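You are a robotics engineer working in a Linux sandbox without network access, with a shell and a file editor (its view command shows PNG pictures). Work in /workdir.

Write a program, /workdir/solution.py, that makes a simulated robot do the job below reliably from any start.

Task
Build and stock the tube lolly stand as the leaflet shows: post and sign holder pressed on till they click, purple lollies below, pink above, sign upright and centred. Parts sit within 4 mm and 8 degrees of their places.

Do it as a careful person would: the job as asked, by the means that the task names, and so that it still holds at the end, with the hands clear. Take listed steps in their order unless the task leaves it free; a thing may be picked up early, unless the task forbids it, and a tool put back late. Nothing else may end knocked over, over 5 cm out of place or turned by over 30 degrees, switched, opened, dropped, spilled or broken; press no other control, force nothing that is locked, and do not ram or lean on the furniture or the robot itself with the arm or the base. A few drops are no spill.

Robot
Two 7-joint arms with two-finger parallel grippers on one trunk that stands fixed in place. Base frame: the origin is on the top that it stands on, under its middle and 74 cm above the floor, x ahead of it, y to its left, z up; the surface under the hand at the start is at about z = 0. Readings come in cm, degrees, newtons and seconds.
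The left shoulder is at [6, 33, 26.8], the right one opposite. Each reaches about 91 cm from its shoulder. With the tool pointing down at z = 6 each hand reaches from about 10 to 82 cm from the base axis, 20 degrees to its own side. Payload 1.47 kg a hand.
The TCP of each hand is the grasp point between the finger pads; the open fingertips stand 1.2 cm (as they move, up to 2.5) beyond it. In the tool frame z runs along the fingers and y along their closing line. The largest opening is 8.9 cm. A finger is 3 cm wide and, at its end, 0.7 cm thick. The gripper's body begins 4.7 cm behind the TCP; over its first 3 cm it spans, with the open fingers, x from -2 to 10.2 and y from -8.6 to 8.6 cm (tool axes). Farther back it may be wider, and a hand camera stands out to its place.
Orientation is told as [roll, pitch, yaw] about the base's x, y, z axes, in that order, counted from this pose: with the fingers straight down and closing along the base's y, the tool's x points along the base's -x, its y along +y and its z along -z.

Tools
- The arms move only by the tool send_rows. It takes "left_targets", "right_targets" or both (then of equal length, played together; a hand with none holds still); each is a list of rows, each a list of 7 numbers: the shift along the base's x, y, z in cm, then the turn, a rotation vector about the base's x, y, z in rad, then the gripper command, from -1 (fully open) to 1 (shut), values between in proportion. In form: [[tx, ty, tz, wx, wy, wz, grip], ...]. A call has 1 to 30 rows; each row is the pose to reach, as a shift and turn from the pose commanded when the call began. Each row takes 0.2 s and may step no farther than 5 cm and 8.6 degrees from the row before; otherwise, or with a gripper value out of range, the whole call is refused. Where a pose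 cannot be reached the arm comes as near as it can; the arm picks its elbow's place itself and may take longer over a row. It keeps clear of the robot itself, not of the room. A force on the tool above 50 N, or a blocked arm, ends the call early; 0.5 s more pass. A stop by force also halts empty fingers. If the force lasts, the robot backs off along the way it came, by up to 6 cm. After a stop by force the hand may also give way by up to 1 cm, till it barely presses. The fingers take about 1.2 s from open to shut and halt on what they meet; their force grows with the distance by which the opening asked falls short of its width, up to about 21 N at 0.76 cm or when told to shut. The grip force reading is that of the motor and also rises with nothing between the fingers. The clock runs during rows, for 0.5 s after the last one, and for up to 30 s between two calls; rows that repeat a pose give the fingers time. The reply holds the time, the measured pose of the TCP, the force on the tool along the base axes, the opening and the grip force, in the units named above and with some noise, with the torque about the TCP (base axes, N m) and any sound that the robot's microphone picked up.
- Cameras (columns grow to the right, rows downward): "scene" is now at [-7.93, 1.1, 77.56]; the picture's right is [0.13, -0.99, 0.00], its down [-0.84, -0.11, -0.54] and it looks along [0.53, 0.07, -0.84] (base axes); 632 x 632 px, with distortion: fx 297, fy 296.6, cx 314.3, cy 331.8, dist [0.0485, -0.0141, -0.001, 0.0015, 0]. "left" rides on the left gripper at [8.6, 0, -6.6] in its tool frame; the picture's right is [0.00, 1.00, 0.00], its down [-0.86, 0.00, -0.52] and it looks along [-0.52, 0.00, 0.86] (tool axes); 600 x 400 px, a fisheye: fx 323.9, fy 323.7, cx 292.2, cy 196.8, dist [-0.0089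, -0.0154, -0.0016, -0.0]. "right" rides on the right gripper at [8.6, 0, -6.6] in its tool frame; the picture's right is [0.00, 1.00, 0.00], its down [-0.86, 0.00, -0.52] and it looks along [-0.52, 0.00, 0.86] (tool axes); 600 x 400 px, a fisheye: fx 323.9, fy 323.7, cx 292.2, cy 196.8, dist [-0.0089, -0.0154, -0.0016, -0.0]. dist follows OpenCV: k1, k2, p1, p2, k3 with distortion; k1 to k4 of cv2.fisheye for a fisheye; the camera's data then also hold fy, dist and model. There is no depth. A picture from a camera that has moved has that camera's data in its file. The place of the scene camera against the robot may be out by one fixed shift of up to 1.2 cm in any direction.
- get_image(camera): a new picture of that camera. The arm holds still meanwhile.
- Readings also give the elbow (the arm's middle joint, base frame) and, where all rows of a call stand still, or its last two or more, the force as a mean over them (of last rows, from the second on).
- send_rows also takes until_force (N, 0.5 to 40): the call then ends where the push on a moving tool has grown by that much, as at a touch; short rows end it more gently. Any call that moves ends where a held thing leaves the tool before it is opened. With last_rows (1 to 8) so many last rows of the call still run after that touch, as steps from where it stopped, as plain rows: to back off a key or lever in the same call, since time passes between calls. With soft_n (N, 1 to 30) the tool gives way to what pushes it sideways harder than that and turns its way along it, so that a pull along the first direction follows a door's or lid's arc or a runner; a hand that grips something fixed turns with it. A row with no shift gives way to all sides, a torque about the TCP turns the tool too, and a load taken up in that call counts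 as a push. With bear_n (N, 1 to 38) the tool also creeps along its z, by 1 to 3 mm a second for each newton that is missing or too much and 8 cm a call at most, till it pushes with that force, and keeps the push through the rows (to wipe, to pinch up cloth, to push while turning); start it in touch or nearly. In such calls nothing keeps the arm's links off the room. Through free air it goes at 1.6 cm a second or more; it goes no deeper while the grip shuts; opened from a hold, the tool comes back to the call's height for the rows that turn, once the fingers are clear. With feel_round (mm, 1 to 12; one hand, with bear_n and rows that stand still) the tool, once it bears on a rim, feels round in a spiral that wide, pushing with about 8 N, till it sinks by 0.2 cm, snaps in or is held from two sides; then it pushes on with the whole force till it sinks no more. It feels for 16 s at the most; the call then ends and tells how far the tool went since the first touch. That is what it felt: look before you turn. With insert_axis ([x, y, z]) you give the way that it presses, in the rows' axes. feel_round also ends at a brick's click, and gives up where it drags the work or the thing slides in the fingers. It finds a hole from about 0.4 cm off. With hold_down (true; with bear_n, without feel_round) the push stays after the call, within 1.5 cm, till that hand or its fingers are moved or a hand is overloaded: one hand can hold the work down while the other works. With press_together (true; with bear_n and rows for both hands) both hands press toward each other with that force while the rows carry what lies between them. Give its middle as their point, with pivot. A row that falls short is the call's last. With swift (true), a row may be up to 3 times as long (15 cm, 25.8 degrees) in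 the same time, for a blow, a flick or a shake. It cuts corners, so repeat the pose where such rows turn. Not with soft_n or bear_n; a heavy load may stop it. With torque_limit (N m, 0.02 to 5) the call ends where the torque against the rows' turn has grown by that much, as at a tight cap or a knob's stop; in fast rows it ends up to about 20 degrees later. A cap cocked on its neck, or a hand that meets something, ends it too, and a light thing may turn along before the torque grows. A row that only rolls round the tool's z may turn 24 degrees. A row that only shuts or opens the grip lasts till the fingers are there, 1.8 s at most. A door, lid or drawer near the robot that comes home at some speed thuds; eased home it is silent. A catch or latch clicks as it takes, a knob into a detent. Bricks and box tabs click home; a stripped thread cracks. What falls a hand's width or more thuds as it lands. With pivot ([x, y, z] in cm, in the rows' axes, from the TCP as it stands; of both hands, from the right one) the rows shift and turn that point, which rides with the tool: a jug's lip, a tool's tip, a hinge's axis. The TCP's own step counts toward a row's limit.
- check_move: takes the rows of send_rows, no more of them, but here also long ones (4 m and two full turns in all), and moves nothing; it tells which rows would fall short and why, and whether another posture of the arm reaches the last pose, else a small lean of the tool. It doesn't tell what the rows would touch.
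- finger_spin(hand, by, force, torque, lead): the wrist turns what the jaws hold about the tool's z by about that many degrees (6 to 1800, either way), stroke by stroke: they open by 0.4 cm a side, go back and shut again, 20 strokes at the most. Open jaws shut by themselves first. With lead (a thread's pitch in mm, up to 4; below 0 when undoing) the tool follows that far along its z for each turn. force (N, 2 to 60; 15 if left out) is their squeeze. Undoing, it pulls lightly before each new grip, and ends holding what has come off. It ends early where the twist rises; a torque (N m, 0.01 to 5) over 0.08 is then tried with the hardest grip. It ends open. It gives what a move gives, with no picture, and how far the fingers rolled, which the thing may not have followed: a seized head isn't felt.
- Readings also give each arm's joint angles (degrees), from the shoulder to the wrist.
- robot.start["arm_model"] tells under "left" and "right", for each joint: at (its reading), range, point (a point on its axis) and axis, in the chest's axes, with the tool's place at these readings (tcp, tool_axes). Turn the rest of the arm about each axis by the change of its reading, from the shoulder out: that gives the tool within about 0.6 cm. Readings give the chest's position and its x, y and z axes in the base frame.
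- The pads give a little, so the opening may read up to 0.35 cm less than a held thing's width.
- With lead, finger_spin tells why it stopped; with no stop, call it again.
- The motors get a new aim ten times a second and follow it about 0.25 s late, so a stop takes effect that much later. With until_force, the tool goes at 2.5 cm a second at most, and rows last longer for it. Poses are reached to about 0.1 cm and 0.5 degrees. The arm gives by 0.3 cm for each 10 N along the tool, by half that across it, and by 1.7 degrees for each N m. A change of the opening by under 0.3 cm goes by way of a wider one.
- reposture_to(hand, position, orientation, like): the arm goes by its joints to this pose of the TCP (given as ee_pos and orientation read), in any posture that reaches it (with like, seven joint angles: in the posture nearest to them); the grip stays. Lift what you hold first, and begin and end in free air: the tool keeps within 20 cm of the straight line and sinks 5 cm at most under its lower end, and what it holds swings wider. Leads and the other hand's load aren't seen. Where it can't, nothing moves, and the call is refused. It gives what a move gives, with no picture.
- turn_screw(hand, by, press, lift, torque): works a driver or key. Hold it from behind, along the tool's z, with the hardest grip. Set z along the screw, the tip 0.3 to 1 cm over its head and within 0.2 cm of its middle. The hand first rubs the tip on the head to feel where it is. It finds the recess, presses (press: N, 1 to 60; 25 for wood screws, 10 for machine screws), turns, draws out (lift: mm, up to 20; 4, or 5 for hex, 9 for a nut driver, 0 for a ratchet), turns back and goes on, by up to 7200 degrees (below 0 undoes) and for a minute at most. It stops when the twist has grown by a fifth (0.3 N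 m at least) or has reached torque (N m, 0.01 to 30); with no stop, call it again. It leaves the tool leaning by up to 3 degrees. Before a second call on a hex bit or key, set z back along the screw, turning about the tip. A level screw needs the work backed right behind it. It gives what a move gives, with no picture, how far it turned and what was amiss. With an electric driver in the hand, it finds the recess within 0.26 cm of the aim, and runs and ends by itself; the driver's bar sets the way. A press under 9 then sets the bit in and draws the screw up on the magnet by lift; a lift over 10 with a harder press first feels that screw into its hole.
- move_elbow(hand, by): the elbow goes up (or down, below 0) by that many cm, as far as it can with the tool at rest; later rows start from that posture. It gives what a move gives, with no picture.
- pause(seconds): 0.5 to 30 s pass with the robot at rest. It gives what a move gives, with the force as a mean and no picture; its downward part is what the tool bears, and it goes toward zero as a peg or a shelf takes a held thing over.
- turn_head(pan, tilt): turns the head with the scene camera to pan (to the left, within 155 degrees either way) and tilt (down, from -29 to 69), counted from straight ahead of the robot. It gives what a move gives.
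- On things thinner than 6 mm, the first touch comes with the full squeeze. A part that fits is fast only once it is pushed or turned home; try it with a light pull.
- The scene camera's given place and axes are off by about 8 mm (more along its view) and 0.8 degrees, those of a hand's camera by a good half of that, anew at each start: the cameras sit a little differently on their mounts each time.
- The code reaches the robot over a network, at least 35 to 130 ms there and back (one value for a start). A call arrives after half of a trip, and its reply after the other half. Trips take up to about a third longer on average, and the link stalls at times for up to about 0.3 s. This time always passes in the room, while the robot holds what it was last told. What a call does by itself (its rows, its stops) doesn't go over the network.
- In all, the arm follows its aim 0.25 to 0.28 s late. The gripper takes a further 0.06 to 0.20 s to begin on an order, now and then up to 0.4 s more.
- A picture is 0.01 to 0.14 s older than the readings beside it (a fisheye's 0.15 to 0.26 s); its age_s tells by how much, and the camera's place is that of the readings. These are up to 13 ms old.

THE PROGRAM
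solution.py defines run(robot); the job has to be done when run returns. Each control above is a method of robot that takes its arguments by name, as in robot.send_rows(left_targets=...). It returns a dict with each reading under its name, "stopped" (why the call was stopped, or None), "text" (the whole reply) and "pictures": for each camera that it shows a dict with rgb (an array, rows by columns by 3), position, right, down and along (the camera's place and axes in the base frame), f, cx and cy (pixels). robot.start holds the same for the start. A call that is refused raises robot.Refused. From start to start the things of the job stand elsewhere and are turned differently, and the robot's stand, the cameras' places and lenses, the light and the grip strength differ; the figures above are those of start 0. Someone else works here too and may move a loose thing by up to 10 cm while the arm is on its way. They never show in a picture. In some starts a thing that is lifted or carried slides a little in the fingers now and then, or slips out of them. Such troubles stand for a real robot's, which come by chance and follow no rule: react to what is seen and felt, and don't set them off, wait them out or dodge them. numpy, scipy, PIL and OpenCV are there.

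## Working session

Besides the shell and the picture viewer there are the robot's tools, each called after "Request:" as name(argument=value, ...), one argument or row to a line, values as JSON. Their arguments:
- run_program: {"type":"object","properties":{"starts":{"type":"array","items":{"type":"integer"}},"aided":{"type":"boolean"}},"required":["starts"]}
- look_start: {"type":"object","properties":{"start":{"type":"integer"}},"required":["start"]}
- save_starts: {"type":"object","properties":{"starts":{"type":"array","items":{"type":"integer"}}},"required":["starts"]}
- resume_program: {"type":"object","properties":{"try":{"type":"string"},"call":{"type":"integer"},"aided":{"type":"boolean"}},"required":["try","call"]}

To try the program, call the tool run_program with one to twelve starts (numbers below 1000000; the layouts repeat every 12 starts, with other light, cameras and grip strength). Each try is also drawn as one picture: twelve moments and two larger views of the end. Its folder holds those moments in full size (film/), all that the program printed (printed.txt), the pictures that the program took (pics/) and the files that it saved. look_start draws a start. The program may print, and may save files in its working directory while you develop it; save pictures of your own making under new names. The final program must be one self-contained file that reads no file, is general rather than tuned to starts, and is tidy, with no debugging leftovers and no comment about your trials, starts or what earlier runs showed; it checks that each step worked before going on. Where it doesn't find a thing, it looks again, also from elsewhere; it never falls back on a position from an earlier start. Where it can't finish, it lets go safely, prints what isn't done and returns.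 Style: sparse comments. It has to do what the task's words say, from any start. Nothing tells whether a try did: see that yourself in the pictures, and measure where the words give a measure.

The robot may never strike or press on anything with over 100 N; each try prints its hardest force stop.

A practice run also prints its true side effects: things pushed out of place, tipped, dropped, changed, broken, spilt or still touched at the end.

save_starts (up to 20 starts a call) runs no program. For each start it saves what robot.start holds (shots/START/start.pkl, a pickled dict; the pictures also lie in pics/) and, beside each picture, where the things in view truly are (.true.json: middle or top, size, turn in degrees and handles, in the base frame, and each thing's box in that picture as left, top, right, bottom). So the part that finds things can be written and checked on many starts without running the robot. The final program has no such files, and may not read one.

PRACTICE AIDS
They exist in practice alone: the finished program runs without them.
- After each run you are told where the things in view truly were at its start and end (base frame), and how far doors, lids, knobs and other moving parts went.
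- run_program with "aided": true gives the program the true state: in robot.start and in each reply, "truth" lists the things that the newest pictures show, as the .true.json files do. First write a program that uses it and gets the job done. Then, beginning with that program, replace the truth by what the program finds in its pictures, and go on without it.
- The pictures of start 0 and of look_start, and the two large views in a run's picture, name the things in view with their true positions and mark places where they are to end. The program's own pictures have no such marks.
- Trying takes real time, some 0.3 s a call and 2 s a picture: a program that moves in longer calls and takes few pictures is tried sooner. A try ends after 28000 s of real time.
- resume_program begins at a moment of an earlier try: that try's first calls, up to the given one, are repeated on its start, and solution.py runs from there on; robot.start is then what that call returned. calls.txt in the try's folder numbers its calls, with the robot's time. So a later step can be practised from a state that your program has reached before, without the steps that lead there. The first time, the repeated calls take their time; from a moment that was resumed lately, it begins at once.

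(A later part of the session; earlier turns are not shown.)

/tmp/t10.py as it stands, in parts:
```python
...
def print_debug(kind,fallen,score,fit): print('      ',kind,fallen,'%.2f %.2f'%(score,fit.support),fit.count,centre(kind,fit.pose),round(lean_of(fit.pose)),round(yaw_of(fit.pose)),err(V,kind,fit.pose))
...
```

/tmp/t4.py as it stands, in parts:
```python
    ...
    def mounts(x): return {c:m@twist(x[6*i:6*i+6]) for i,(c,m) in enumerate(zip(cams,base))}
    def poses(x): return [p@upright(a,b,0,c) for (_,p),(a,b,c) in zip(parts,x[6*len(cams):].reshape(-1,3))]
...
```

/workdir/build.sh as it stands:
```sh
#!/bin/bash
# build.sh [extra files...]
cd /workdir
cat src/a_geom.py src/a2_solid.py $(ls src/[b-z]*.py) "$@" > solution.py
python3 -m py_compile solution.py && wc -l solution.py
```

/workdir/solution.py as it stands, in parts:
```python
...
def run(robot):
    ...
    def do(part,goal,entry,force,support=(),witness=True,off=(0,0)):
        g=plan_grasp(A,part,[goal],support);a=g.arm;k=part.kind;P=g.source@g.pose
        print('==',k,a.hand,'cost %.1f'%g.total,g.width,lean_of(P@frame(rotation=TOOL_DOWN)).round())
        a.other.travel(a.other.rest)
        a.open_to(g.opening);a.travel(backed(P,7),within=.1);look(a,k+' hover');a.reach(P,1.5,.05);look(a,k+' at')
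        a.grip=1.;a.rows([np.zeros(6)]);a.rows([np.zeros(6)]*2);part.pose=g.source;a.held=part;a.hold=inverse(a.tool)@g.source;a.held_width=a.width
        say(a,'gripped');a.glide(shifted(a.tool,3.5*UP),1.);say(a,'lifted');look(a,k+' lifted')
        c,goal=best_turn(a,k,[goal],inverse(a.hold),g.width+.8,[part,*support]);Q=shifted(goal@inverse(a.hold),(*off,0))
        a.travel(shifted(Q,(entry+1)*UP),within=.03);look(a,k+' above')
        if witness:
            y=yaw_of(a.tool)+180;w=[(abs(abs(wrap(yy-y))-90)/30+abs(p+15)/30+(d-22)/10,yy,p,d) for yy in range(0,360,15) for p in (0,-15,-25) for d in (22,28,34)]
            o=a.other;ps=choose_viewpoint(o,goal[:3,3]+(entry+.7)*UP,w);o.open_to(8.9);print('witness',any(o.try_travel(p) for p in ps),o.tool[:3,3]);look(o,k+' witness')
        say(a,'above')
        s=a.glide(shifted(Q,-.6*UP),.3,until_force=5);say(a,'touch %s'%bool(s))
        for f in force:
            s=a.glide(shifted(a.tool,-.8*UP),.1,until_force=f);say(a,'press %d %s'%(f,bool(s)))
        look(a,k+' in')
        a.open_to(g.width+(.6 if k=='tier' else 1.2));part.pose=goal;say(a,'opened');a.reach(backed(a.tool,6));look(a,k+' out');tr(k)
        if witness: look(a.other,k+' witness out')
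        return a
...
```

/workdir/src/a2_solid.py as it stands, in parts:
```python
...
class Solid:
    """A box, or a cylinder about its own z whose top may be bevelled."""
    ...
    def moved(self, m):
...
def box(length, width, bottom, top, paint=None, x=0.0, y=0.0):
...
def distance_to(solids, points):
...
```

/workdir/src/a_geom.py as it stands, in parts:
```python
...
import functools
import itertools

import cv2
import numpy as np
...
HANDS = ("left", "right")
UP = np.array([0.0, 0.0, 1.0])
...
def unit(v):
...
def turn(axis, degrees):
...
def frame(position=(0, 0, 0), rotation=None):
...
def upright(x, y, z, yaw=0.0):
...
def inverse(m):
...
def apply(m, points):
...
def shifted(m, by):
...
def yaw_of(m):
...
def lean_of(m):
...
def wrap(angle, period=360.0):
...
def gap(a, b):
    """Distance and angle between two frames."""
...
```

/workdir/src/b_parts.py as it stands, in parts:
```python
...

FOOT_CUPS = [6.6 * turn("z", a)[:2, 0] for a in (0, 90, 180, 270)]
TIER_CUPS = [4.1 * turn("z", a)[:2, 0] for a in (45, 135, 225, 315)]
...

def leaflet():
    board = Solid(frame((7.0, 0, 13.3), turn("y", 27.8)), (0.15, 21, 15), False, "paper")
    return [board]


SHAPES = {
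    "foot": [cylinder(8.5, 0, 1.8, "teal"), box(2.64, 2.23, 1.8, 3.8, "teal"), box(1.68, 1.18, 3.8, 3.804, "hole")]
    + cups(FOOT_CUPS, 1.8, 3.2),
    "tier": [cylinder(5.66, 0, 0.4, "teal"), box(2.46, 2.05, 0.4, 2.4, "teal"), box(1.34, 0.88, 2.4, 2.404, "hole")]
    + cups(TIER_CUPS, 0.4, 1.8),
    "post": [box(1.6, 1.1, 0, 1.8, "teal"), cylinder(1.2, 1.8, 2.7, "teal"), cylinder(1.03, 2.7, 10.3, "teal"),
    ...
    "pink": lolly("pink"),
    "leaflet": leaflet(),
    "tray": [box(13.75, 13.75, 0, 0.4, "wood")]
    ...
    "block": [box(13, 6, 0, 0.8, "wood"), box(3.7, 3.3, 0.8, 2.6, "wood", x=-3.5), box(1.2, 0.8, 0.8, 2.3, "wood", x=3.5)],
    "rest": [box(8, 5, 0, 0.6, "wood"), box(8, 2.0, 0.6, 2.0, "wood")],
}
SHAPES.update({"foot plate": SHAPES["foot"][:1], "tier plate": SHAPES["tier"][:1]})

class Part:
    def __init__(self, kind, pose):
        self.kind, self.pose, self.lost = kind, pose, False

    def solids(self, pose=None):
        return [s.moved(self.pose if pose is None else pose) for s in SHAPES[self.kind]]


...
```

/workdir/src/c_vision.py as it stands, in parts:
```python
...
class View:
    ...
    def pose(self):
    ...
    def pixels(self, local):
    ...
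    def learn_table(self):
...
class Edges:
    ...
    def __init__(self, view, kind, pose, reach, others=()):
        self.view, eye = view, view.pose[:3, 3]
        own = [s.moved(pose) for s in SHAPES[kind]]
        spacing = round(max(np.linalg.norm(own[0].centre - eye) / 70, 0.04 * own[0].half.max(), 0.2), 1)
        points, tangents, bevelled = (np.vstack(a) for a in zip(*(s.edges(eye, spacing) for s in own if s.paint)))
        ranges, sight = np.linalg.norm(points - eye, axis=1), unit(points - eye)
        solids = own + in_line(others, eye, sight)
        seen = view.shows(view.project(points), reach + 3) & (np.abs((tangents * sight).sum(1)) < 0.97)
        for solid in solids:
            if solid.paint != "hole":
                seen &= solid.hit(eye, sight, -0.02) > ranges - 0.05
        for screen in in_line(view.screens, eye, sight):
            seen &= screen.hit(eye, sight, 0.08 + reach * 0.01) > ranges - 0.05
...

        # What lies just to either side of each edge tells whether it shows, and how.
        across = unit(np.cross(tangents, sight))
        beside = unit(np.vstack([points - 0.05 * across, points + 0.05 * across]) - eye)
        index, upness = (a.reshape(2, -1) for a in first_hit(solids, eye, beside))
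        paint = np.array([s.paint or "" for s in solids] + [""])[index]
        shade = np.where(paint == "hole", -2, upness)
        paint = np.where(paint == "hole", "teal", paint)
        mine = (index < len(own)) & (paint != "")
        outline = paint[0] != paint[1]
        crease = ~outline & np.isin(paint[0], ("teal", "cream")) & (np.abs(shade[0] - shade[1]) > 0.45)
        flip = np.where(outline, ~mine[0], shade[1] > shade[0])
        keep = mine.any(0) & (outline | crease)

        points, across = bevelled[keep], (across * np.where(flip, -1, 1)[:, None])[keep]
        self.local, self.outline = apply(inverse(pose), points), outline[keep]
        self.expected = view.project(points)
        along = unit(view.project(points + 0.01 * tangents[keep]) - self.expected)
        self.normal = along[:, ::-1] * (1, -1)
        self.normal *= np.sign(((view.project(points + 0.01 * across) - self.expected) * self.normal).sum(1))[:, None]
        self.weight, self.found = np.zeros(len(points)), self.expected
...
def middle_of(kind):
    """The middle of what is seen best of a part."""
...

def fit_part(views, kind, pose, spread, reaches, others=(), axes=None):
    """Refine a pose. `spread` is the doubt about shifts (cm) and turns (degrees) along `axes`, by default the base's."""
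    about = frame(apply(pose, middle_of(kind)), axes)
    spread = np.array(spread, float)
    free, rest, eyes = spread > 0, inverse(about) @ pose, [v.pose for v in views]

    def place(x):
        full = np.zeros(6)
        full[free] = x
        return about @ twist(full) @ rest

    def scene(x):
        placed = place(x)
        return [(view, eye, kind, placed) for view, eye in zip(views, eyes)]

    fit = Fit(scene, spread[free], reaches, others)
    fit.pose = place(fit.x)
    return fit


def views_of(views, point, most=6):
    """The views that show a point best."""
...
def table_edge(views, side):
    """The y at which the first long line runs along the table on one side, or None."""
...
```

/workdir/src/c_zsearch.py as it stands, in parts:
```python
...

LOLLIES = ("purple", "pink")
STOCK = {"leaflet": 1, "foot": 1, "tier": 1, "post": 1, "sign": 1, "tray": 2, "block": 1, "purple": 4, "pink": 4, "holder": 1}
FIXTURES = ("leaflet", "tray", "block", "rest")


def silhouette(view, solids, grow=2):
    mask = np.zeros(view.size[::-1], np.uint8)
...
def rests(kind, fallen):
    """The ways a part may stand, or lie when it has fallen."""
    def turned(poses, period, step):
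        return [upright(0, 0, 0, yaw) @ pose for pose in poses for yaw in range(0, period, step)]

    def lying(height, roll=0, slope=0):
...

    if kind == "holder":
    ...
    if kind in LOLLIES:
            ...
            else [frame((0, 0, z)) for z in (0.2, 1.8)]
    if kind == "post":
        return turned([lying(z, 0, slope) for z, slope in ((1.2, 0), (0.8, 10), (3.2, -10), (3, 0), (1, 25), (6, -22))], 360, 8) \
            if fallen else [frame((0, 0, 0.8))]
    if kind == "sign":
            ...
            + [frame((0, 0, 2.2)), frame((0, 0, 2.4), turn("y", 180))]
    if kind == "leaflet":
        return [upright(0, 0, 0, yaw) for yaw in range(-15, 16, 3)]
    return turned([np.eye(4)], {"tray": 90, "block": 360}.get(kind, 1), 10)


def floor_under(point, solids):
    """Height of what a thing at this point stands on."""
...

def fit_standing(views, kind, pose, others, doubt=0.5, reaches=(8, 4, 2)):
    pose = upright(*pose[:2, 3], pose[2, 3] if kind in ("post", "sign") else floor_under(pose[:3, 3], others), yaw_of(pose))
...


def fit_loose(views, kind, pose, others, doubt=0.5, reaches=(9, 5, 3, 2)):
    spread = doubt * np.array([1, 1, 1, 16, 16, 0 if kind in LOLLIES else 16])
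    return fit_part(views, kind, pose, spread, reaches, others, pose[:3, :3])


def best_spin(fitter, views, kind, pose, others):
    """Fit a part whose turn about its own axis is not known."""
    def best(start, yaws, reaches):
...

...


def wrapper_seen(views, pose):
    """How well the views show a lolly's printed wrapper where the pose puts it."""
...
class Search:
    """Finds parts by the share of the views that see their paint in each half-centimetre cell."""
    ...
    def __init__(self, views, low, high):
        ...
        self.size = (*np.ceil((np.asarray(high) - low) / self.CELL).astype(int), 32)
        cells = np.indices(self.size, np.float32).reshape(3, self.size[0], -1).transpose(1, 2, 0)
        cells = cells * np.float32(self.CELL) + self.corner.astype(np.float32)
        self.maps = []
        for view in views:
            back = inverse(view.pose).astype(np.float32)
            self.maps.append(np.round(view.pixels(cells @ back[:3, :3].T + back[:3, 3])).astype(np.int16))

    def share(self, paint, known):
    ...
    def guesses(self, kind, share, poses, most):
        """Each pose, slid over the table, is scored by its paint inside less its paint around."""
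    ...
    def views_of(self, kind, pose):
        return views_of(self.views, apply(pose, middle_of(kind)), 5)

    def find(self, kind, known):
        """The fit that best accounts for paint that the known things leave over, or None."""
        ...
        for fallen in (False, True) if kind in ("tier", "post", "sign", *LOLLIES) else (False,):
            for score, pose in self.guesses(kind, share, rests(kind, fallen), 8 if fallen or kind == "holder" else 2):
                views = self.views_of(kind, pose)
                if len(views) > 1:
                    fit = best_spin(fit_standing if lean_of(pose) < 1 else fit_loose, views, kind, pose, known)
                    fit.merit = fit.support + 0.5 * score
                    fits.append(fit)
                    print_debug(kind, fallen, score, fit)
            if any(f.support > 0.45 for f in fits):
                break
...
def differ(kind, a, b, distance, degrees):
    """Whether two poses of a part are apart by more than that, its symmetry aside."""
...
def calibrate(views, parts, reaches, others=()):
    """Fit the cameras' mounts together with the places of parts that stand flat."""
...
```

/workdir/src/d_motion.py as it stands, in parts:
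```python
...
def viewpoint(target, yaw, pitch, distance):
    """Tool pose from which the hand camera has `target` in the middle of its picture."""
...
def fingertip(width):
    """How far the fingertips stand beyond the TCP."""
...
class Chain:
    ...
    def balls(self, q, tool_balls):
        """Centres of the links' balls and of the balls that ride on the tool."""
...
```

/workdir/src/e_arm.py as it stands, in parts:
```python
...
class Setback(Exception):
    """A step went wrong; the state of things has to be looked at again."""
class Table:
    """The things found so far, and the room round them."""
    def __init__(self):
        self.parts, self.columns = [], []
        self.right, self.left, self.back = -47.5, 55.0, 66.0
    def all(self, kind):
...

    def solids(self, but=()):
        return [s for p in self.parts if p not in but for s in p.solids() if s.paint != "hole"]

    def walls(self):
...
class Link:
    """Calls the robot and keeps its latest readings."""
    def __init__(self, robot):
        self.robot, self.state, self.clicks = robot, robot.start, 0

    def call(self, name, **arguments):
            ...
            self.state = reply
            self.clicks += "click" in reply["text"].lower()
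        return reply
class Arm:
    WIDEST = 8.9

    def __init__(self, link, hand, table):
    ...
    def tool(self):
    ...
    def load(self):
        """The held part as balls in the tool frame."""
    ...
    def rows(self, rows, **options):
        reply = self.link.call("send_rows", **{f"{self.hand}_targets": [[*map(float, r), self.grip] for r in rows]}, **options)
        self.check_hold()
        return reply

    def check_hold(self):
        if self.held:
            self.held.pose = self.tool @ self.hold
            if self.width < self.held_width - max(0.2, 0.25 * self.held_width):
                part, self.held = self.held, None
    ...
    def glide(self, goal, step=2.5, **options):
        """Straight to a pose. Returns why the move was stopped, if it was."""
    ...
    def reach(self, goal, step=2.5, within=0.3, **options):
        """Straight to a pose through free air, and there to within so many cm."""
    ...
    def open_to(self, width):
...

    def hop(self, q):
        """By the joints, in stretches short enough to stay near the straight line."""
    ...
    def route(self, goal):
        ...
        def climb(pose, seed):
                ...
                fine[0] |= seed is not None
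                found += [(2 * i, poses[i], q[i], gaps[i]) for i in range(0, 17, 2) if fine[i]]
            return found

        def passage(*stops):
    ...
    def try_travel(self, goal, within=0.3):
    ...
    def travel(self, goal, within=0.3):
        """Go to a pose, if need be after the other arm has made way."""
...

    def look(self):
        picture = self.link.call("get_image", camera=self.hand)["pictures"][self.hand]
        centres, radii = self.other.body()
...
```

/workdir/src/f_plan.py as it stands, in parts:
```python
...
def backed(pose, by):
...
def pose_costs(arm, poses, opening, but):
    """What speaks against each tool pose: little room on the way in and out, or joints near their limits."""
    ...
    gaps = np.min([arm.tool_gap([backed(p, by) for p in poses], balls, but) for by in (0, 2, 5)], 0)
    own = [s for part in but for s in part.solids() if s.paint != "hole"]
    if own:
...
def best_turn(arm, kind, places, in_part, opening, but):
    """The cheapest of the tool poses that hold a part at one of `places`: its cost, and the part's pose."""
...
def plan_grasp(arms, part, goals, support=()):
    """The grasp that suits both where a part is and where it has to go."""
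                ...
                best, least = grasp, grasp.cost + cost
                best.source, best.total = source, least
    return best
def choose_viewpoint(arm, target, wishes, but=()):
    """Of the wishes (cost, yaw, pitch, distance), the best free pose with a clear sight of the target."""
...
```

```bash
cd /workdir && python3 - <<'E'
import pickle
log=pickle.load(open('runs/009_start0/log.pkl','rb'))
for i,(n,k,r) in enumerate(log):
    if isinstance(r,dict) and (r.get('heard') or r.get('stopped')): print(i,n,r.get('heard'),repr(r.get('stopped')), r['clock'])
r=log[20][2];print(r.keys());print(r['text'])
print([t for t in log[-8][2].get('truth',[])][:2])
E
```

```text
25 send_rows snap "stopped in row 12 (left hand): the force on the tool changed by as much as was asked; the commanded pose now lies on the row's line, as far along as the tool got" 39.2
26 send_rows None "stopped in row 8 (left hand): the force on the tool changed by as much as was asked; the commanded pose now lies on the row's line, as far along as the tool got" 41.4
27 send_rows None "stopped in row 9 (left hand): the force on the tool changed by as much as was asked; the commanded pose now lies on the row's line, as far along as the tool got" 44.1
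57 send_rows None "stopped in row 19 (left hand): the force on the tool changed by as much as was asked; the commanded pose now lies on the row's line, as far along as the tool got" 81.9
58 send_rows None "stopped in row 5 (left hand): the force on the tool changed by as much as was asked; the commanded pose now lies on the row's line, as far along as the tool got" 83.4
87 send_rows None "stopped in row 10 (left hand): the force on the tool changed by as much as was asked; the commanded pose now lies on the row's line, as far along as the tool got" 115.3
89 send_rows snap None 120.1
117 send_rows None "stopped in row 11 (right hand): the force on the tool changed by as much as was asked; the commanded pose now lies on the row's line, as far along as the tool got" 155.1
136 reposture_to thud 'stopped (left hand): the held thing left the tool; the commanded pose is now the measured one' 183.6
dict_keys(['stopped', 'text', 'clock', 'left_ee_pos', 'left_orientation', 'left_contact_force', 'left_moment', 'left_width', 'left_grip_force', 'left_joint angles', 'left_elbow', 'right_ee_pos', 'right_orientation', 'right_contact_force', 'right_moment', 'right_width', 'right_grip_force', 'right_joint angles', 'right_elbow', "left joints allow a turn about the tool's z of", 'chest position', 'chest axes', 'head pan, tilt', 'truth', 'pictures'])
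clock: 27.2
left_ee_pos: [36.78, -4.11, 18.3]
left_orientation: [0.2, 0.0, 82.3]
left_contact_force: [0.6, 0.7, 0.6]
left_moment: [-0.01, -0.02, 0.02]
left_width: 0.84
left_grip_force: 20.6
left_joint angles: [51.2, 5.2, -1.0, 118.5, 0.3, 56.5, -47.6]
left_elbow: [10.97, 26.81, 55.84]
right_ee_pos: [40.99, -32.97, 39.97]
right_orientation: [-0.2, 0.1, 180.0]
right_contact_force: [0.0, 0.1, -0.3]
right_moment: [-0.03, 0.01, 0.01]
right_width: 8.87
right_grip_force: 0.0
right_joint angles: [0.0, -23.0, -0.1, 111.2, 0.2, 91.8, 0.0]
right_elbow: [-0.52, -32.81, 55.97]
left joints allow a turn about the tool's z of: [130.0, -220.0]
chest position: [0.0, 0.0, 26.8]
chest axes: [[1.0, 0.0, 0.0], [0.0, 1.0, 0.0], [0.0, 0.0, 1.0]]
head pan, tilt: [7.7, 57.5]
[{'name': 'weighted stand foot', 'centre': [36.8, -4.1, 1.9], 'size': [17.2, 17.2, 3.8], 'yaw': 82.0, 'tilt': 0, 'foot_top_z': [0.0, 3.8]}, {'name': 'upper tier', 'centre': [36.8, -4.2, 13.8], 'size': [11.4, 11.4, 2.4], 'yaw': -99.0, 'tilt': 0, 'foot_top_z': [12.6, 15.0]}]
```

```bash
cd /workdir && python3 - <<'E'
def sub(path,a,b,n=1):
    s=open(path).read(); assert s.count(a)>=1,(path,a); open(path,'w').write(s.replace(a,b) if n==0 else s.replace(a,b,n))
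sub('src/a_geom.py','import itertools\n','import itertools\nimport time\n')
# edges of unpainted bodies against teal
sub('src/c_vision.py','''for s in own if s.paint)))''','''for s in own if s.paint or kind in LOLLIES)))''')
sub('src/c_vision.py','''        mine = (index < len(own)) & (paint != "")
''','''        mine = (index >= 0) & (index < len(own))
        telling = np.where(mine.all(0) | (mine & (paint != "")).any(0), mine & (paint != ""), mine[::-1] & (paint == "teal"))
''')
sub('src/c_vision.py','''        flip = np.where(outline, ~mine[0], shade[1] > shade[0])
        keep = mine.any(0) & (outline | crease)''','''        flip = np.where(outline, ~telling[0], shade[1] > shade[0])
        keep = telling.any(0) & (outline | crease)''')
sub('src/c_vision.py','''def fit_part(views, kind, pose, spread, reaches, others=(), axes=None):
    """Refine a pose. `spread` is the doubt about shifts (cm) and turns (degrees) along `axes`, by default the base's."""
    about = frame(apply(pose, middle_of(kind)), axes)
''','''def fit_part(views, kind, pose, spread, reaches, others=(), about=None):
    """Refine a pose. `spread` is the doubt about shifts (cm) and turns (degrees) in the frame `about`."""
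    about = pose @ frame(middle_of(kind)) if about is None else about
''')
sub('src/c_zsearch.py','reaches, others, pose[:3, :3])','reaches, others)')
sub('src/c_zsearch.py','''LOLLIES = ("purple", "pink")
STOCK = {"leaflet": 1, "foot": 1, "tier": 1, "post": 1, "sign": 1, "tray": 2, "block": 1, "purple": 4, "pink": 4, "holder": 1}
FIXTURES = ("leaflet", "tray", "block", "rest")


''','')
sub('src/b_parts.py','''FOOT_CUPS =''','''LOLLIES = ("purple", "pink")
FIXTURES = ("leaflet", "tray", "block")
STOCK = {"leaflet": 1, "foot": 1, "tier": 1, "post": 1, "sign": 1, "tray": 2, "block": 1, "purple": 4, "pink": 4, "holder": 1}
FOOT_CUPS =''')
sub('src/c_zsearch.py','''        return views_of(self.views, apply(pose, middle_of(kind)), 5)''','''        return self.views if kind == "leaflet" else views_of(self.views, apply(pose, middle_of(kind)), 5)''')
sub('src/c_zsearch.py','''    if kind == "post":
        return best(fitter''','''    if kind == "leaflet":
        return fitter(views, kind, pose, others, 1.5, (24, 12, 6, 3))
    if kind == "post":
        return best(fitter''')
sub('src/c_zsearch.py','8 if fallen or kind == "holder" else 2)','8 if fallen or kind == "holder" else 3)')
E
python3 /tmp/t9.py 0 1 2 3 4 5 > /tmp/o1.txt & cd /workdir; python3 /tmp/t9.py 6 7 8 9 10 11 > /tmp/o2.txt; wait; cat /tmp/o1.txt /tmp/o2.txt
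```

```text
0 t 6 26 leaf 0.63; foot 0.67; tier 0.63; post 0.54; sign 0.54; tray 0.56; tray 0.49; bloc 0.57; purp 0.91; purp 0.86; purp 0.78; purp 0.77; pink 0.91; pink 0.89; pink 0.89; pink 0.86; hold 0.60
1 t 6 25 leaf 0.68; foot 0.64; tier 0.63; post 0.54; sign 0.46; tray 0.61; tray 0.47; bloc 0.58; purp 0.91; purp 0.91; purp 0.88; purp 0.84; pink 0.90; pink 0.78; pink 0.79; pink 0.69; hold 0.60
2 t 6 25 leaf 0.63; foot 0.60; tier 0.60; post 0.43 [  0.05   0.09  -0.05 -21.66   0.  ]; sign 0.54; tray 0.57; tray 0.55 [ 0.17  0.55  0.   -0.    0.  ]; bloc 0.53; purp 0.92; purp 0.82; purp 0.84; purp 0.69; pink 0.71; pink 0.72; pink 0.73; pink 0.68; hold 0.41
3 t 4 25 leaf 0.68; foot 0.63; tier 0.65; post 0.53; sign 0.54; tray 0.62; tray 0.59; bloc 0.55; purp 0.92; purp 0.84; purp 0.88; purp 0.81; pink 0.79; pink 0.80; pink 0.74; pink 0.73; hold 0.44
4 t 5 28 leaf 0.70; foot 0.63; tier 0.57; post 0.50; sign 0.53; tray 0.58; tray 0.51; bloc 0.50; purp 0.88; purp 0.88; purp 0.85; purp 0.83; pink 0.84; pink 0.84; pink 0.83; pink 0.82; hold 0.42
5 t 5 32 leaf 0.69; foot 0.70; tier 0.66; post 0.60 [-0.02 -0.09 -0.05 -4.9   0.  ]; sign 0.54; tray 0.63; tray 0.57; bloc 0.59; purp 0.91; purp 0.89; purp 0.89; purp 0.92; pink 0.90; pink 0.91; pink 0.90; pink 0.87; hold 0.44
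6 t 6 27 leaf 0.63; foot 0.70; tier 0.66; post 0.60 [ 0.08 -0.03 -0.05  6.18  0.  ]; sign 0.60; tray 0.64; tray 0.60; bloc 0.63; purp 0.90; purp 0.87; purp 0.87; purp 0.91; pink 0.90; pink 0.93; pink 0.90; pink 0.86; hold 0.54
7 t 5 25 leaf 0.64; foot 0.63; tier 0.59; post 0.45; sign 0.54; tray 0.60; tray 0.43; bloc 0.55; purp 0.86; purp 0.94; purp 0.88; purp 0.80; pink 0.84; pink 0.88; pink 0.84; pink 0.79; hold 0.50 [ -0.02  -0.01  -0.06 -16.15   0.09]
8 t 5 21 leaf 0.71; foot 0.64; tier 0.60; post 0.55; sign 0.64; tray 0.57; tray 0.57; bloc 0.55; purp 0.90; purp 0.95; purp 0.90; purp 0.90; pink 0.90; pink 0.90; pink 0.86; pink 0.90; hold 0.37
9 t 6 22 leaf 0.64; foot 0.68; tier 0.66; post 0.56; sign 0.63; tray 0.58; tray 0.60; bloc 0.54; purp 0.89; purp 0.85; purp 0.88; purp 0.87; pink 0.87; pink 0.83; pink 0.92; pink 0.82; hold 0.43
10 t 5 28 leaf 0.70; foot 0.67; tier 0.63; post 0.56; sign 0.53; tray 0.61; tray 0.59; bloc 0.56; purp 0.90; purp 0.90; purp 0.87; purp 0.87; pink 0.87; pink 0.81; pink 0.79; pink 0.78; hold 0.52
11 t 6 32 leaf 0.71; foot 0.69; tier 0.66; post 0.59 [  0.02   0.01  -0.05 -11.5    0.  ]; sign 0.58; tray 0.64; tray 0.58; bloc 0.60; purp 0.91; purp 0.92; purp 0.90; purp 0.85; pink 0.92; pink 0.87; pink 0.80; pink 0.77; hold 0.45
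```

```bash
cd /workdir && python3 - <<'E'
def sub(path,a,b,n=1):
    s=open(path).read(); assert s.count(a)>=1,(path,a); open(path,'w').write(s.replace(a,b) if n==0 else s.replace(a,b,n))
sub('src/b_parts.py','''    def __init__(self, kind, pose):
        self.kind, self.pose, self.lost = kind, pose, False

    def solids(self, pose=None):
        return [s.moved(self.pose if pose is None else pose) for s in SHAPES[self.kind]]
''','''    def __init__(self, kind, pose, seat=None):
        self.kind, self.pose, self.seat, self.lost = kind, pose, seat, False

    def solids(self):
        return [s.moved(self.pose) for s in SHAPES[self.kind] if s.paint != "hole"]
''')
sub('src/b_parts.py','''def leaflet():
    board = Solid(frame((7.0, 0, 13.3), turn("y", 27.8)), (0.15, 21, 15), False, "paper")
    return [board]


''','')
sub('src/b_parts.py','"leaflet": leaflet(),','"leaflet": [Solid(frame((7.0, 0, 13.3), turn("y", 27.8)), (0.15, 21, 15), False, "paper")],')
sub('src/b_parts.py','''box(8, 2.0, 0.6, 2.0, "wood")],
''','''box(8, 2.0, 0.6, 2.0, "wood")],
    "unseen": [box(200, 200, 0, 17), box(60, 200, 0, 27, x=76)],
''')
sub('src/c_zsearch.py','''                    print_debug(kind, fallen, score, fit)
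''','')
sub('src/c_zsearch.py','''        cells = np.indices(self.size, np.float32).reshape(3, self.size[0], -1).transpose(1, 2, 0)
        cells = cells * np.float32(self.CELL) + self.corner.astype(np.float32)
        self.maps = []
        for view in views:
            back = inverse(view.pose).astype(np.float32)
            self.maps.append(np.round(view.pixels(cells @ back[:3, :3].T + back[:3, 3])).astype(np.int16))
''','''
    @functools.cached_property
    def maps(self):
        """The pixel of each cell in each view."""
        cells = np.indices(self.size, np.float32).reshape(3, self.size[0], -1).transpose(1, 2, 0)
        cells = cells * np.float32(self.CELL) + self.corner.astype(np.float32)
        backs = [inverse(view.pose).astype(np.float32) for view in self.views]
        return [np.round(v.pixels(cells @ b[:3, :3].T + b[:3, 3])).astype(np.int16) for v, b in zip(self.views, backs)]
''')
sub('src/c_zsearch.py','''def best_spin(''','''def refit(views, kind, pose, others, doubt=0.5, reaches=(9, 5, 3, 2)):
    return (fit_standing if lean_of(pose) < 1 else fit_loose)(views, kind, pose, others, doubt, reaches)


def best_spin(''')
s=open('src/c_zsearch.py').read()
a=s.index('def fit_standing');b=s.index('def wrapper_seen')
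s=s[:a]+'''def refit(views, kind, pose, others, doubt=0.5, reaches=(9, 5, 3, 2)):
    """A part that stands stays on its floor; one that leans or lies may be anyhow."""
    spin = 0 if kind in LOLLIES else 15
    if lean_of(pose) > 1:
        return fit_part(views, kind, pose, doubt * np.array([1, 1, 1, 15, 15, spin]), reaches, others)
    height = pose[2, 3] if kind in ("post", "sign") else floor_under(pose[:3, 3], others)
    return fit_part(views, kind, upright(*pose[:2, 3], height, yaw_of(pose)), doubt * np.array([1, 1, 0, 0, 0, spin]), reaches, others)


def best_spin(views, kind, pose, others):
    """Fit a part whose turn about its own axis is not known well."""
    def best(start, yaws, reaches):
        return max((refit(views, kind, start @ upright(0, 0, 0, yaw), others, 0.4, reaches) for yaw in yaws), key=lambda f: f.agreeing)

    if kind == "leaflet":
        return refit(views, kind, pose, others, 1.5, (24, 12, 6, 3))
    if kind == "post":
        return best(refit(views, kind, pose, others).pose, range(-80, 81, 20), (4, 2))
    if kind in ("foot", "tier"):
        plate = refit(views, kind + " plate", pose, others).pose
        return best(best(plate, range(-40, 41, 10), (5, 2)).pose, (0, 90), (2,))
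    return refit(views, kind, pose, others)


'''+s[b:]
s=s.replace('best_spin(fit_standing if lean_of(pose) < 1 else fit_loose, views, kind, pose, known)','best_spin(views, kind, pose, known)')
open('src/c_zsearch.py','w').write(s)

sub('src/e_arm.py','''        self.parts, self.columns = [], []''','''        self.parts, self.columns = [Part("unseen", np.eye(4))], []''')
sub('src/e_arm.py','''    def solids(self, but=()):
        return [s for p in self.parts if p not in but for s in p.solids() if s.paint != "hole"]
''','''    def one(self, kind):
        if not self.all(kind):
            raise Setback(f"the {kind} was not found")
        return self.all(kind)[0]

    def move(self, part, pose):
        """What is seated on a part moves with it."""
        for other in self.parts:
            if other.seat and other.seat.base == part.kind:
                self.move(other, pose @ inverse(part.pose) @ other.pose)
        part.pose = pose

    def solids(self, but=()):
        return [s for p in self.parts if p not in but and not p.lost for s in p.solids()]
''')
sub('src/e_arm.py','self.robot, self.state, self.clicks = robot, robot.start, 0','self.robot, self.state, self.snaps = robot, robot.start, 0')
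sub('src/e_arm.py','''self.clicks += "click" in reply["text"].lower()''','''self.snaps += any(sound in str(reply.get("heard")) for sound in ("snap", "click"))''')
sub('src/e_arm.py','''        self.check_hold()
        return reply

    def check_hold(self):''','''        self.check_hold(reply)
        return reply

    def check_hold(self, reply):''')
sub('src/e_arm.py','''            if self.width < self.held_width - max(0.2, 0.25 * self.held_width):''','''            if "left the tool" in str(reply["stopped"]) or self.width < 0.5 * self.held_width:''')
sub('src/e_arm.py','''            self.check_hold()
''','''            self.check_hold(reply)
''')
sub('src/e_arm.py','''                found += [(2 * i, poses[i], q[i], gaps[i]) for i in range(0, 17, 2) if fine[i]]
            return found
''','''                found += [(2 * i, poses[i], q[i], gaps[i]) for i in range(0, 17, 2) if fine[i]]
            return [f for f in found if apply(f[1], balls[:, :3])[:, 2].min() > self.CRUISE] or found
''')
sub('src/e_arm.py','''    WIDEST = 8.9
''','''    WIDEST, CRUISE = 8.9, 10.0
''')
sub('src/e_arm.py','''    def look(self):
''','''    def park(self):
        self.travel(self.rest, 1.0)
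        if not self.held and self.grip > -1:
            self.open_to(self.WIDEST)

    def look(self):
        time.sleep(0.3)  # a picture is older than its readings, so let the arm settle
''')
sub('src/f_plan.py','''    own = [s for part in but for s in part.solids() if s.paint != "hole"]''','''    own = [s for part in but for s in part.solids()]''')
E
cat > src/g_job.py <<'E'


# ---------------------------------------------------------------- the job

# The leaflet's steps: the part, what it goes on, its places there, and how deep it enters.
STEPS = [("purple", "foot", [(*cup, 1.8) for cup in FOOT_CUPS], 1.4),
         ("post", "foot", [(0, 0, 2.0)], 1.8),
         ("tier", "foot", [(0, 0, 12.6)], 4.05),
         ("holder", "tier", [(0, 0, 2.46)], 1.6),
         ("pink", "tier", [(*cup, 0.4) for cup in TIER_CUPS], 1.4),
         ("sign", "tier", [(0, 0, 8.6)], 1.65)]
SNAP_ON = ("post", "holder")

# Views that cover the table: the spot looked at, and the camera's yaw, pitch and distance.
OUTLOOKS = {
    "left": [((24, 38, 0), 180, 5, 46), ((14, 46, 0), -140, 8, 44), ((40, 42, 0), -90, 12, 46), ((46, 16, 5), 20, 0, 46),
             ((38, 8, 0), -90, 5, 48), ((14, 15, 0), -130, 5, 46), ((22, 8, 0), 180, 5, 46)],
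    "right": [((22, -32, 0), 180, 5, 46), ((40, -38, 0), -90, 0, 46), ((46, -12, 5), -20, 0, 46), ((36, -8, 0), 90, 5, 48),
              ((14, -16, 0), 165, -8, 50), ((22, -4, 0), 180, 5, 46)]}

# Where to aim, along and across the jaws, when a part has met the rim.
NUDGES = [(0, 0), (0, 0), (0.2, 0), (-0.2, 0), (0, 0.15), (0, -0.15), (0.4, 0), (-0.4, 0)]


class Seat:
    """A place for a part on another part, its base, or else on the table."""

    def __init__(self, table, kind, base, place, entry):
        self.table, self.kind, self.base, self.place, self.entry = table, kind, base, place, entry

    @property
    def pose(self):
        return self.table.one(self.base).pose @ self.place if self.base else self.place


class Job:
    def __init__(self, robot):
        self.link, self.table, self.calibrated, self.misses = Link(robot), Table(), False, 0
        self.arms = [Arm(self.link, hand, self.table) for hand in HANDS]
        self.arms[0].other, self.arms[1].other = self.arms[::-1]
        self.seats = [Seat(self.table, kind, base, frame(place), entry) for kind, base, places, entry in STEPS for place in places]

    def empty_seats(self):
        return [s for s in self.seats if all(p.seat is not s for p in self.table.parts)]

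    def work(self, rounds=14):
        """Look, build, and look again, after a setback as at the end."""
        for _ in range(rounds):
            try:
                self.take_stock(self.survey())
                if not self.empty_seats():
                    return
                while self.empty_seats():
                    self.fill([s for s in self.empty_seats() if s.kind == self.empty_seats()[0].kind])
            except Setback as why:
                print(f"Looking again, as {why}.")

    # ------------------------------------------------------------ looking

    def survey(self):
        """Pictures of the whole table by each empty hand, from other sides when something was missed before."""
        swing, views = (0, 30, -30, 55, -55)[self.misses % 5], []
        for arm in self.arms:
            arm.park()
        for arm in self.arms:
            if not arm.held:
                for spot, yaw, pitch, distance in OUTLOOKS[arm.hand]:
                    if any(arm.try_travel(viewpoint(spot, y, pitch, distance), 1.0) for y in (yaw + swing, yaw)):
                        views.append(arm.look())
                        views[-1].learn_table()
                arm.park()
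        if not self.calibrated:
            self.table.right, self.table.left = table_edge(views, -1) or self.table.right, table_edge(views, 1) or self.table.left
        return views

    def search(self, views):
        return Search(views, (-10, self.table.right), (70, self.table.left))

    def take_stock(self, views):
        """Confirm each part in its seat or where it was, and search for the rest."""
        table = self.table
        if not self.calibrated:
            self.calibrate_roughly(views)
        search = self.search(views)
        for kind, count in STOCK.items():
            old = [p for p in table.all(kind) if all(p is not arm.held for arm in self.arms)]
            table.parts = [p for p in table.parts if p not in old]
            for part in self.confirmed(search, kind, old):
                if len(table.all(kind)) < count and all(differ(kind, part.pose, p.pose, 1.5, 180) for p in table.all(kind)):
                    table.parts.append(part)
            while len(table.all(kind)) < count and (fit := search.find(kind, table.solids())):
                table.parts.append(Part(kind, fit.pose))
                if kind == "sign" and lean_of(fit.pose) < 1:
                    table.parts = [p for p in table.parts if p.kind != "rest"] + [Part("rest", shifted(fit.pose, -0.6 * UP))]
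            if kind == "foot" and old and table.all(kind):
                table.move(old[0], table.one(kind).pose)
        if not self.calibrated:
            self.calibrate_closely(views)

    def confirmed(self, search, kind, old):
        """The parts of a kind that the views show in seats, or where they last were."""
        others, waiting = self.table.solids(), {s.kind for s in self.empty_seats() if s.kind != kind}
        for seat in self.seats:
            if seat.kind in waiting:
                break
            if seat.kind == kind and self.table.all(seat.base):
                was = next((p for p in old if p.seat is seat), None)
                if was and kind in SNAP_ON:
                    yield was
                    continue
                pose = was.pose if was else seat.pose
                views = search.views_of(kind, pose)
                fit = views and fit_part(views, kind, pose, (0.15, 0.15, 0, 0, 0, 2), (4, 2), others)
                if fit and fit.support > (0.15 if was else 0.35):
                    yield Part(kind, fit.pose, None if kind in SNAP_ON else seat)
                elif was and (not fit or fit.count < 25):
                    yield was
        for part in old:
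            if not part.seat and not part.lost:
                views = search.views_of(kind, part.pose)
                fit = views and refit(views, kind, part.pose, others)
                if fit and fit.support > 0.3:
                    yield Part(kind, fit.pose)
                elif not fit or fit.count < 25:
                    yield part

    def calibrate_roughly(self, views):
        """The round plates of the foot and the tier tell how the cameras sit on their mounts."""
        search, plates = self.search(views), []
        for kind in ("foot", "tier"):
            share = search.share("teal", [s for plate in plates for s in plate.solids()])
            plates += [Part(kind + " plate", pose) for _, pose in search.guesses(kind, share, rests(kind, False), 1)]
        if len(plates) < 2:
            self.misses += 1
            raise Setback("the foot and the tier were not both seen")
        calibrate(views, plates, (14, 8, 4))
        self.table.parts = [p for p in self.table.parts if p.kind != "unseen"]

    def calibrate_closely(self, views):
        foot, views = self.table.one("foot"), list(views)
        for arm in self.arms:
            for yaw in (0, 90, 180, 270):
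                wishes = [(abs(swing) / 30 + abs(pitch - 5) / 20 + far / 5, yaw + swing, pitch, 22 + far)
                          for swing in (-30, -15, 0, 15, 30) for pitch in (-10, 5, 20) for far in (0, 5)]
                if any(arm.try_travel(pose, 1.0) for pose in choose_viewpoint(arm, foot.pose[:3, 3] + 2 * UP, wishes, [foot])):
                    views.append(arm.look())
            arm.park()
        plates = [foot, *self.table.all("tier")]
        calibrate(views, plates, (6, 3, 2), self.table.solids(plates))
        self.calibrated = True

    def sight_base(self, seat, views):
        """Refit what a seat is on. A base that is not where it was is a setback."""
        for kind in dict.fromkeys(["foot"] * (seat.base == "tier") + [seat.base] * bool(seat.base)):
            base = self.table.one(kind)
            fit = fit_part(views, kind, base.pose, (0.25, 0.25, 0, 0, 0, 2), (8, 4, 2), self.table.solids([base]))
            if fit.support > 0.25:
                self.table.move(base, fit.pose)
            elif kind == seat.base and fit.count > 25:
                raise Setback(f"the {kind} is not where it was")

    def sight_hold(self, arm, views):
        """Refit how a part sits in the fingers: it may have slid along the pads or swung between them."""
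        part, others = arm.held, self.table.solids([arm.held])
        pads = arm.tool @ frame((0, 0, fingertip(arm.width) - 1.2))

        def fit_from(slide, swing):
            pose = pads @ frame(rotation=turn("y", swing)) @ inverse(pads) @ part.pose @ frame((0, 0, -slide))
            fit = fit_part(views, part.kind, pose, (0.2, 0.03, 0.3, 0.3, 4, 0.3), (8, 4, 2), others, pads)
            return fit.support - 0.04 * bool(slide or swing), fit.pose

        support, pose = max((fit_from(*start) for start in ((0, 0), (0.5, 0), (1.1, 0), (0, -7), (0, 7))), key=lambda f: f[0])
        if support > 0.2:
            part.pose, arm.hold = pose, inverse(arm.tool) @ pose

    def call_witness(self, arm, seat):
        """The other hand comes to watch from the side, if it can, and best with the base as the background."""
        spot = seat.pose[:3, 3] + (seat.entry + 0.7) * UP
        facing = np.degrees(np.arctan2(arm.tool[1, 1], arm.tool[0, 1]))
        inward = unit(seat.pose[:2, :2] @ -seat.place[:2, 3]) * (seat.kind in LOLLIES)
        wishes = [(abs(wrap(yaw - facing, 180)) / 30 + abs(pitch + 15) / 30 + far / 10 - inward @ turn("z", yaw)[:2, 0],
                   yaw, pitch, 22 + far) for yaw in range(0, 360, 15) for pitch in (0, -15, -25) for far in (0, 6, 12)]
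        return any(arm.other.try_travel(pose, 1.0) for pose in choose_viewpoint(arm.other, spot, wishes, [arm.held]))

    # ------------------------------------------------------------ handling

    def fill(self, seats):
        """Bring one part to one of these seats, or at least a step nearer."""
        kind = seats[0].kind
        arm = next((a for a in self.arms if a.held), None)
        if not arm:
            loose = [p for p in self.table.all(kind) if not p.seat]
            if not loose:
                self.misses += 1
                raise Setback(f"no {kind} part was found")
            grasp = self.plan(loose, seats) or self.plan(loose, self.spare_seats(kind))
            if not grasp:
                raise Setback(f"no way was found to grasp the {kind} part")
            if not self.pick(grasp):
                return
            arm = grasp.arm
        if not (arm.held.kind == kind and self.place(arm, seats) or self.place(arm, self.spare_seats(arm.held.kind))):
            raise Setback(f"the {arm.held.kind} part could not be put down")

    def plan(self, parts, seats):
        grasps = [plan_grasp(self.arms, p, [s.pose for s in seats], self.nearby(p.kind)) for p in parts if seats]
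        return min(filter(None, grasps), key=lambda g: g.total, default=None)

    def nearby(self, kind):
        """What comes between the fingers as a part goes on."""
        return self.table.all("post") if kind == "tier" else []

    def spare_seats(self, kind):
        """Where a part can be put down to be taken anew."""
        homes = {"post": ("block", (-3.5, 0, 0.8), 1.8), "sign": ("rest", (0, 0, 0.6), 1.4)}
        if kind in homes:
            base, place, entry = homes[kind]
            return [Seat(self.table, kind, base, frame(place), entry)] * len(self.table.all(base))
        spots = np.mgrid[20:45:3, -30:40:3, 1:2].reshape(3, -1).T.astype(float)
        room = distance_to(self.table.solids([a.held for a in self.arms]), spots) - SHAPES[kind][0].half[0]
        order = np.argsort(np.linalg.norm(spots - (30, 0, 1), axis=1) / 15 - np.minimum(room, 6))
        return [Seat(self.table, kind, None, upright(*spots[i, :2], 0, 60 * i), 0.0) for i in order[:6] if room[i] > 1.5]

    def pick(self, grasp):
        """False if a closer look shows the part so placed that the grasp has to be planned anew."""
        arm, part = grasp.arm, grasp.part
        aim = grasp.source @ grasp.pose
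        arm.other.park()
        arm.open_to(grasp.opening)
        views = []
        if part.kind in ("sign", "post") or lean_of(part.pose) > 1:
            views = [arm.look() for side in (-6, 6) if arm.try_travel(aim @ frame((0, side, -9)), 1.0)]
        arm.travel(backed(aim, 7))
        views.append(arm.look())
        others = self.table.solids([part])
        fit = (best_spin(views, part.kind, grasp.source, others) if part.kind == "post" else
               refit(views, part.kind, grasp.source, others, 0.5, (16, 8, 4, 2)))
        if fit.support < 0.25 or fit.each[-1] < 0.2 and part.kind != "sign":
            part.lost = True
            raise Setback(f"the {part.kind} part is not where it was")
        part.pose, aim = fit.pose, fit.pose @ grasp.pose
        if np.isinf(pose_costs(arm, [aim], grasp.opening, [part])[0]) and differ(part.kind, fit.pose, grasp.source, 0.3, 4):
            return False

        arm.reach(backed(aim, 4), within=0.15)
        if arm.glide(aim, 0.5, until_force=4):
            arm.glide(backed(aim, 7))
            raise Setback(f"the fingers met something on their way to the {part.kind} part")
        arm.reach(aim, within=0.15)
        arm.shut()
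        if abs(arm.width - grasp.width) > 0.4 or arm.width < 0.05:
            width = arm.width
            arm.open_to(grasp.opening)
            arm.glide(backed(aim, 7))
            raise Setback(f"the fingers shut to {width:.1f} cm on the {part.kind} part")
        planned, seen = inverse(grasp.pose), inverse(arm.tool) @ part.pose
        arm.take(part, shifted(planned, (seen - planned)[:3, 3] * (1, 0, 1)))
        if arm.glide(shifted(arm.tool, 3.5 * UP), 0.5, until_force=10):
            self.let_go(arm)
            raise Setback(f"the {part.kind} part did not come free")
        return True

    def place(self, arm, seats):
        """Put the held part into the seat that suits the hold best. False if none suits or it does not go in."""
        part = arm.held
        choices = [(*best_turn(arm, part.kind, [s.pose], inverse(arm.hold), arm.width + 0.8, [part, *self.nearby(part.kind)]), s)
                   for s in seats]
        cost, pose, seat = min(choices, key=lambda c: c[0], default=(np.inf, None, None))
        if np.isinf(cost):
            return False
        likeness = inverse(seat.pose) @ pose

        def aim(height):
            return shifted(seat.pose @ likeness @ inverse(arm.hold), height * UP)

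        arm.travel(aim(seat.entry + 2.0))
        watchers = [arm] + [arm.other] * self.call_witness(arm, seat)
        for nudge in NUDGES:
            for _ in range(3):
                before = aim(0) @ arm.hold, arm.hold
                views = [a.look() for a in watchers]
                self.sight_base(seat, views)
                self.sight_hold(arm, views)
                self.approach(arm, aim(seat.entry + 0.6) @ frame((*nudge, 0)))
                if gap(before[0], aim(0) @ arm.hold)[0] < 0.3 and gap(before[1], arm.hold)[0] < 0.3:
                    break
            if self.push_home(arm, seat):
                break
            arm.glide(shifted(arm.tool, (seat.pose[2, 3] + seat.entry + 1.0 - part.pose[2, 3]) * UP), 0.5)
        else:
            return False
        self.let_go(arm)
        part.pose, part.seat = seat.pose @ likeness, seat if seat in self.seats else None
        if part.kind not in SNAP_ON:
            views = [a.look() for a in watchers]
            fit = fit_part(views, part.kind, part.pose, (0.2, 0.2, 0, 0, 0, 3), (6, 3, 2), self.table.solids([part]))
            if fit.support < 0.2:
                raise Setback(f"the {part.kind} part does not show in its place")
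            part.pose = fit.pose
        return True

    @staticmethod
    def approach(arm, goal):
        """Bring the held part's lower end to where this tool pose would have it."""
        for _ in range(4):
            miss = (goal @ arm.hold)[:3, 3] - arm.held.pose[:3, 3]
            if np.linalg.norm(miss[:2]) < 0.04 and abs(miss[2]) < 0.2 and gap(arm.tool, goal)[1] < 0.8:
                return
            if stopped := arm.glide(goal, 0.6, **({"until_force": 4} if miss[2] < -0.5 else {})):
                raise Setback(f"the {arm.held.kind} part met something: {stopped}")

    def push_home(self, arm, seat):
        """Lower the part till it touches and, if it has entered, press it home."""
        part, snaps = arm.held, self.link.snaps
        snap_on = part.kind in SNAP_ON and seat in self.seats

        def height():
            return part.pose[2, 3] - seat.pose[2, 3]

        def home():
            return self.link.snaps > snaps if snap_on else height() < 0.25

        touched = arm.glide(shifted(arm.tool, -(height() + 1.2) * UP), 0.2, until_force=3)
        if not touched or height() > max(seat.entry - 0.55, 0.4):
            return False
        for force in (14, 22, 30) if snap_on else (6, 12):
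            if not home():
                arm.glide(shifted(arm.tool, -(max(height(), 0) + 1.0 + force / 30) * UP), 0.1, until_force=force)
        if snap_on and not home() and height() < 0.3:
            return bool(arm.glide(shifted(arm.tool, 0.6 * UP), 0.1, until_force=2.5))
        return home()

    @staticmethod
    def let_go(arm):
        arm.open_to(arm.width + (0.6 if arm.held.kind == "tier" else 0.9))
        arm.reach(backed(arm.tool, 6), 1.5, 0.5)

    def finish(self):
        """Leave nothing in the fingers and the hands clear, and tell what is not done."""
        for arm in self.arms:
            try:
                if arm.held:
                    self.place(arm, self.spare_seats(arm.held.kind))
                arm.park()
            except Setback as why:
                print(f"Could not clear the {arm.hand} hand, as {why}.")
        left = [seat.kind for seat in self.empty_seats()]
        print("Not done: " + ", ".join(left) if left else "The stand is built and stocked.")


def run(robot):
    job = Job(robot)
    job.work()
    job.finish()
E
python3 - <<'E'
def sub(path,a,b,n=1):
    s=open(path).read(); assert s.count(a)>=1,(path,a); open(path,'w').write(s.replace(a,b) if n==0 else s.replace(a,b,n))
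sub('/workdir/src/e_arm.py','''    def hop(self, q):''','''    def shut(self):
        self.grip = 1.0
        self.rows([np.zeros(6)])
        self.rows([np.zeros(6)] * 2)

    def take(self, part, hold):
        self.held, self.hold, self.held_width = part, hold, self.width
        part.pose, part.seat = self.tool @ hold, None

    def hop(self, q):''')
sub('/workdir/src/f_plan.py','best.source, best.total = source, least','best.part, best.source, best.total = part, source, least')
E
./build.sh
```

```text
1577 solution.py
```

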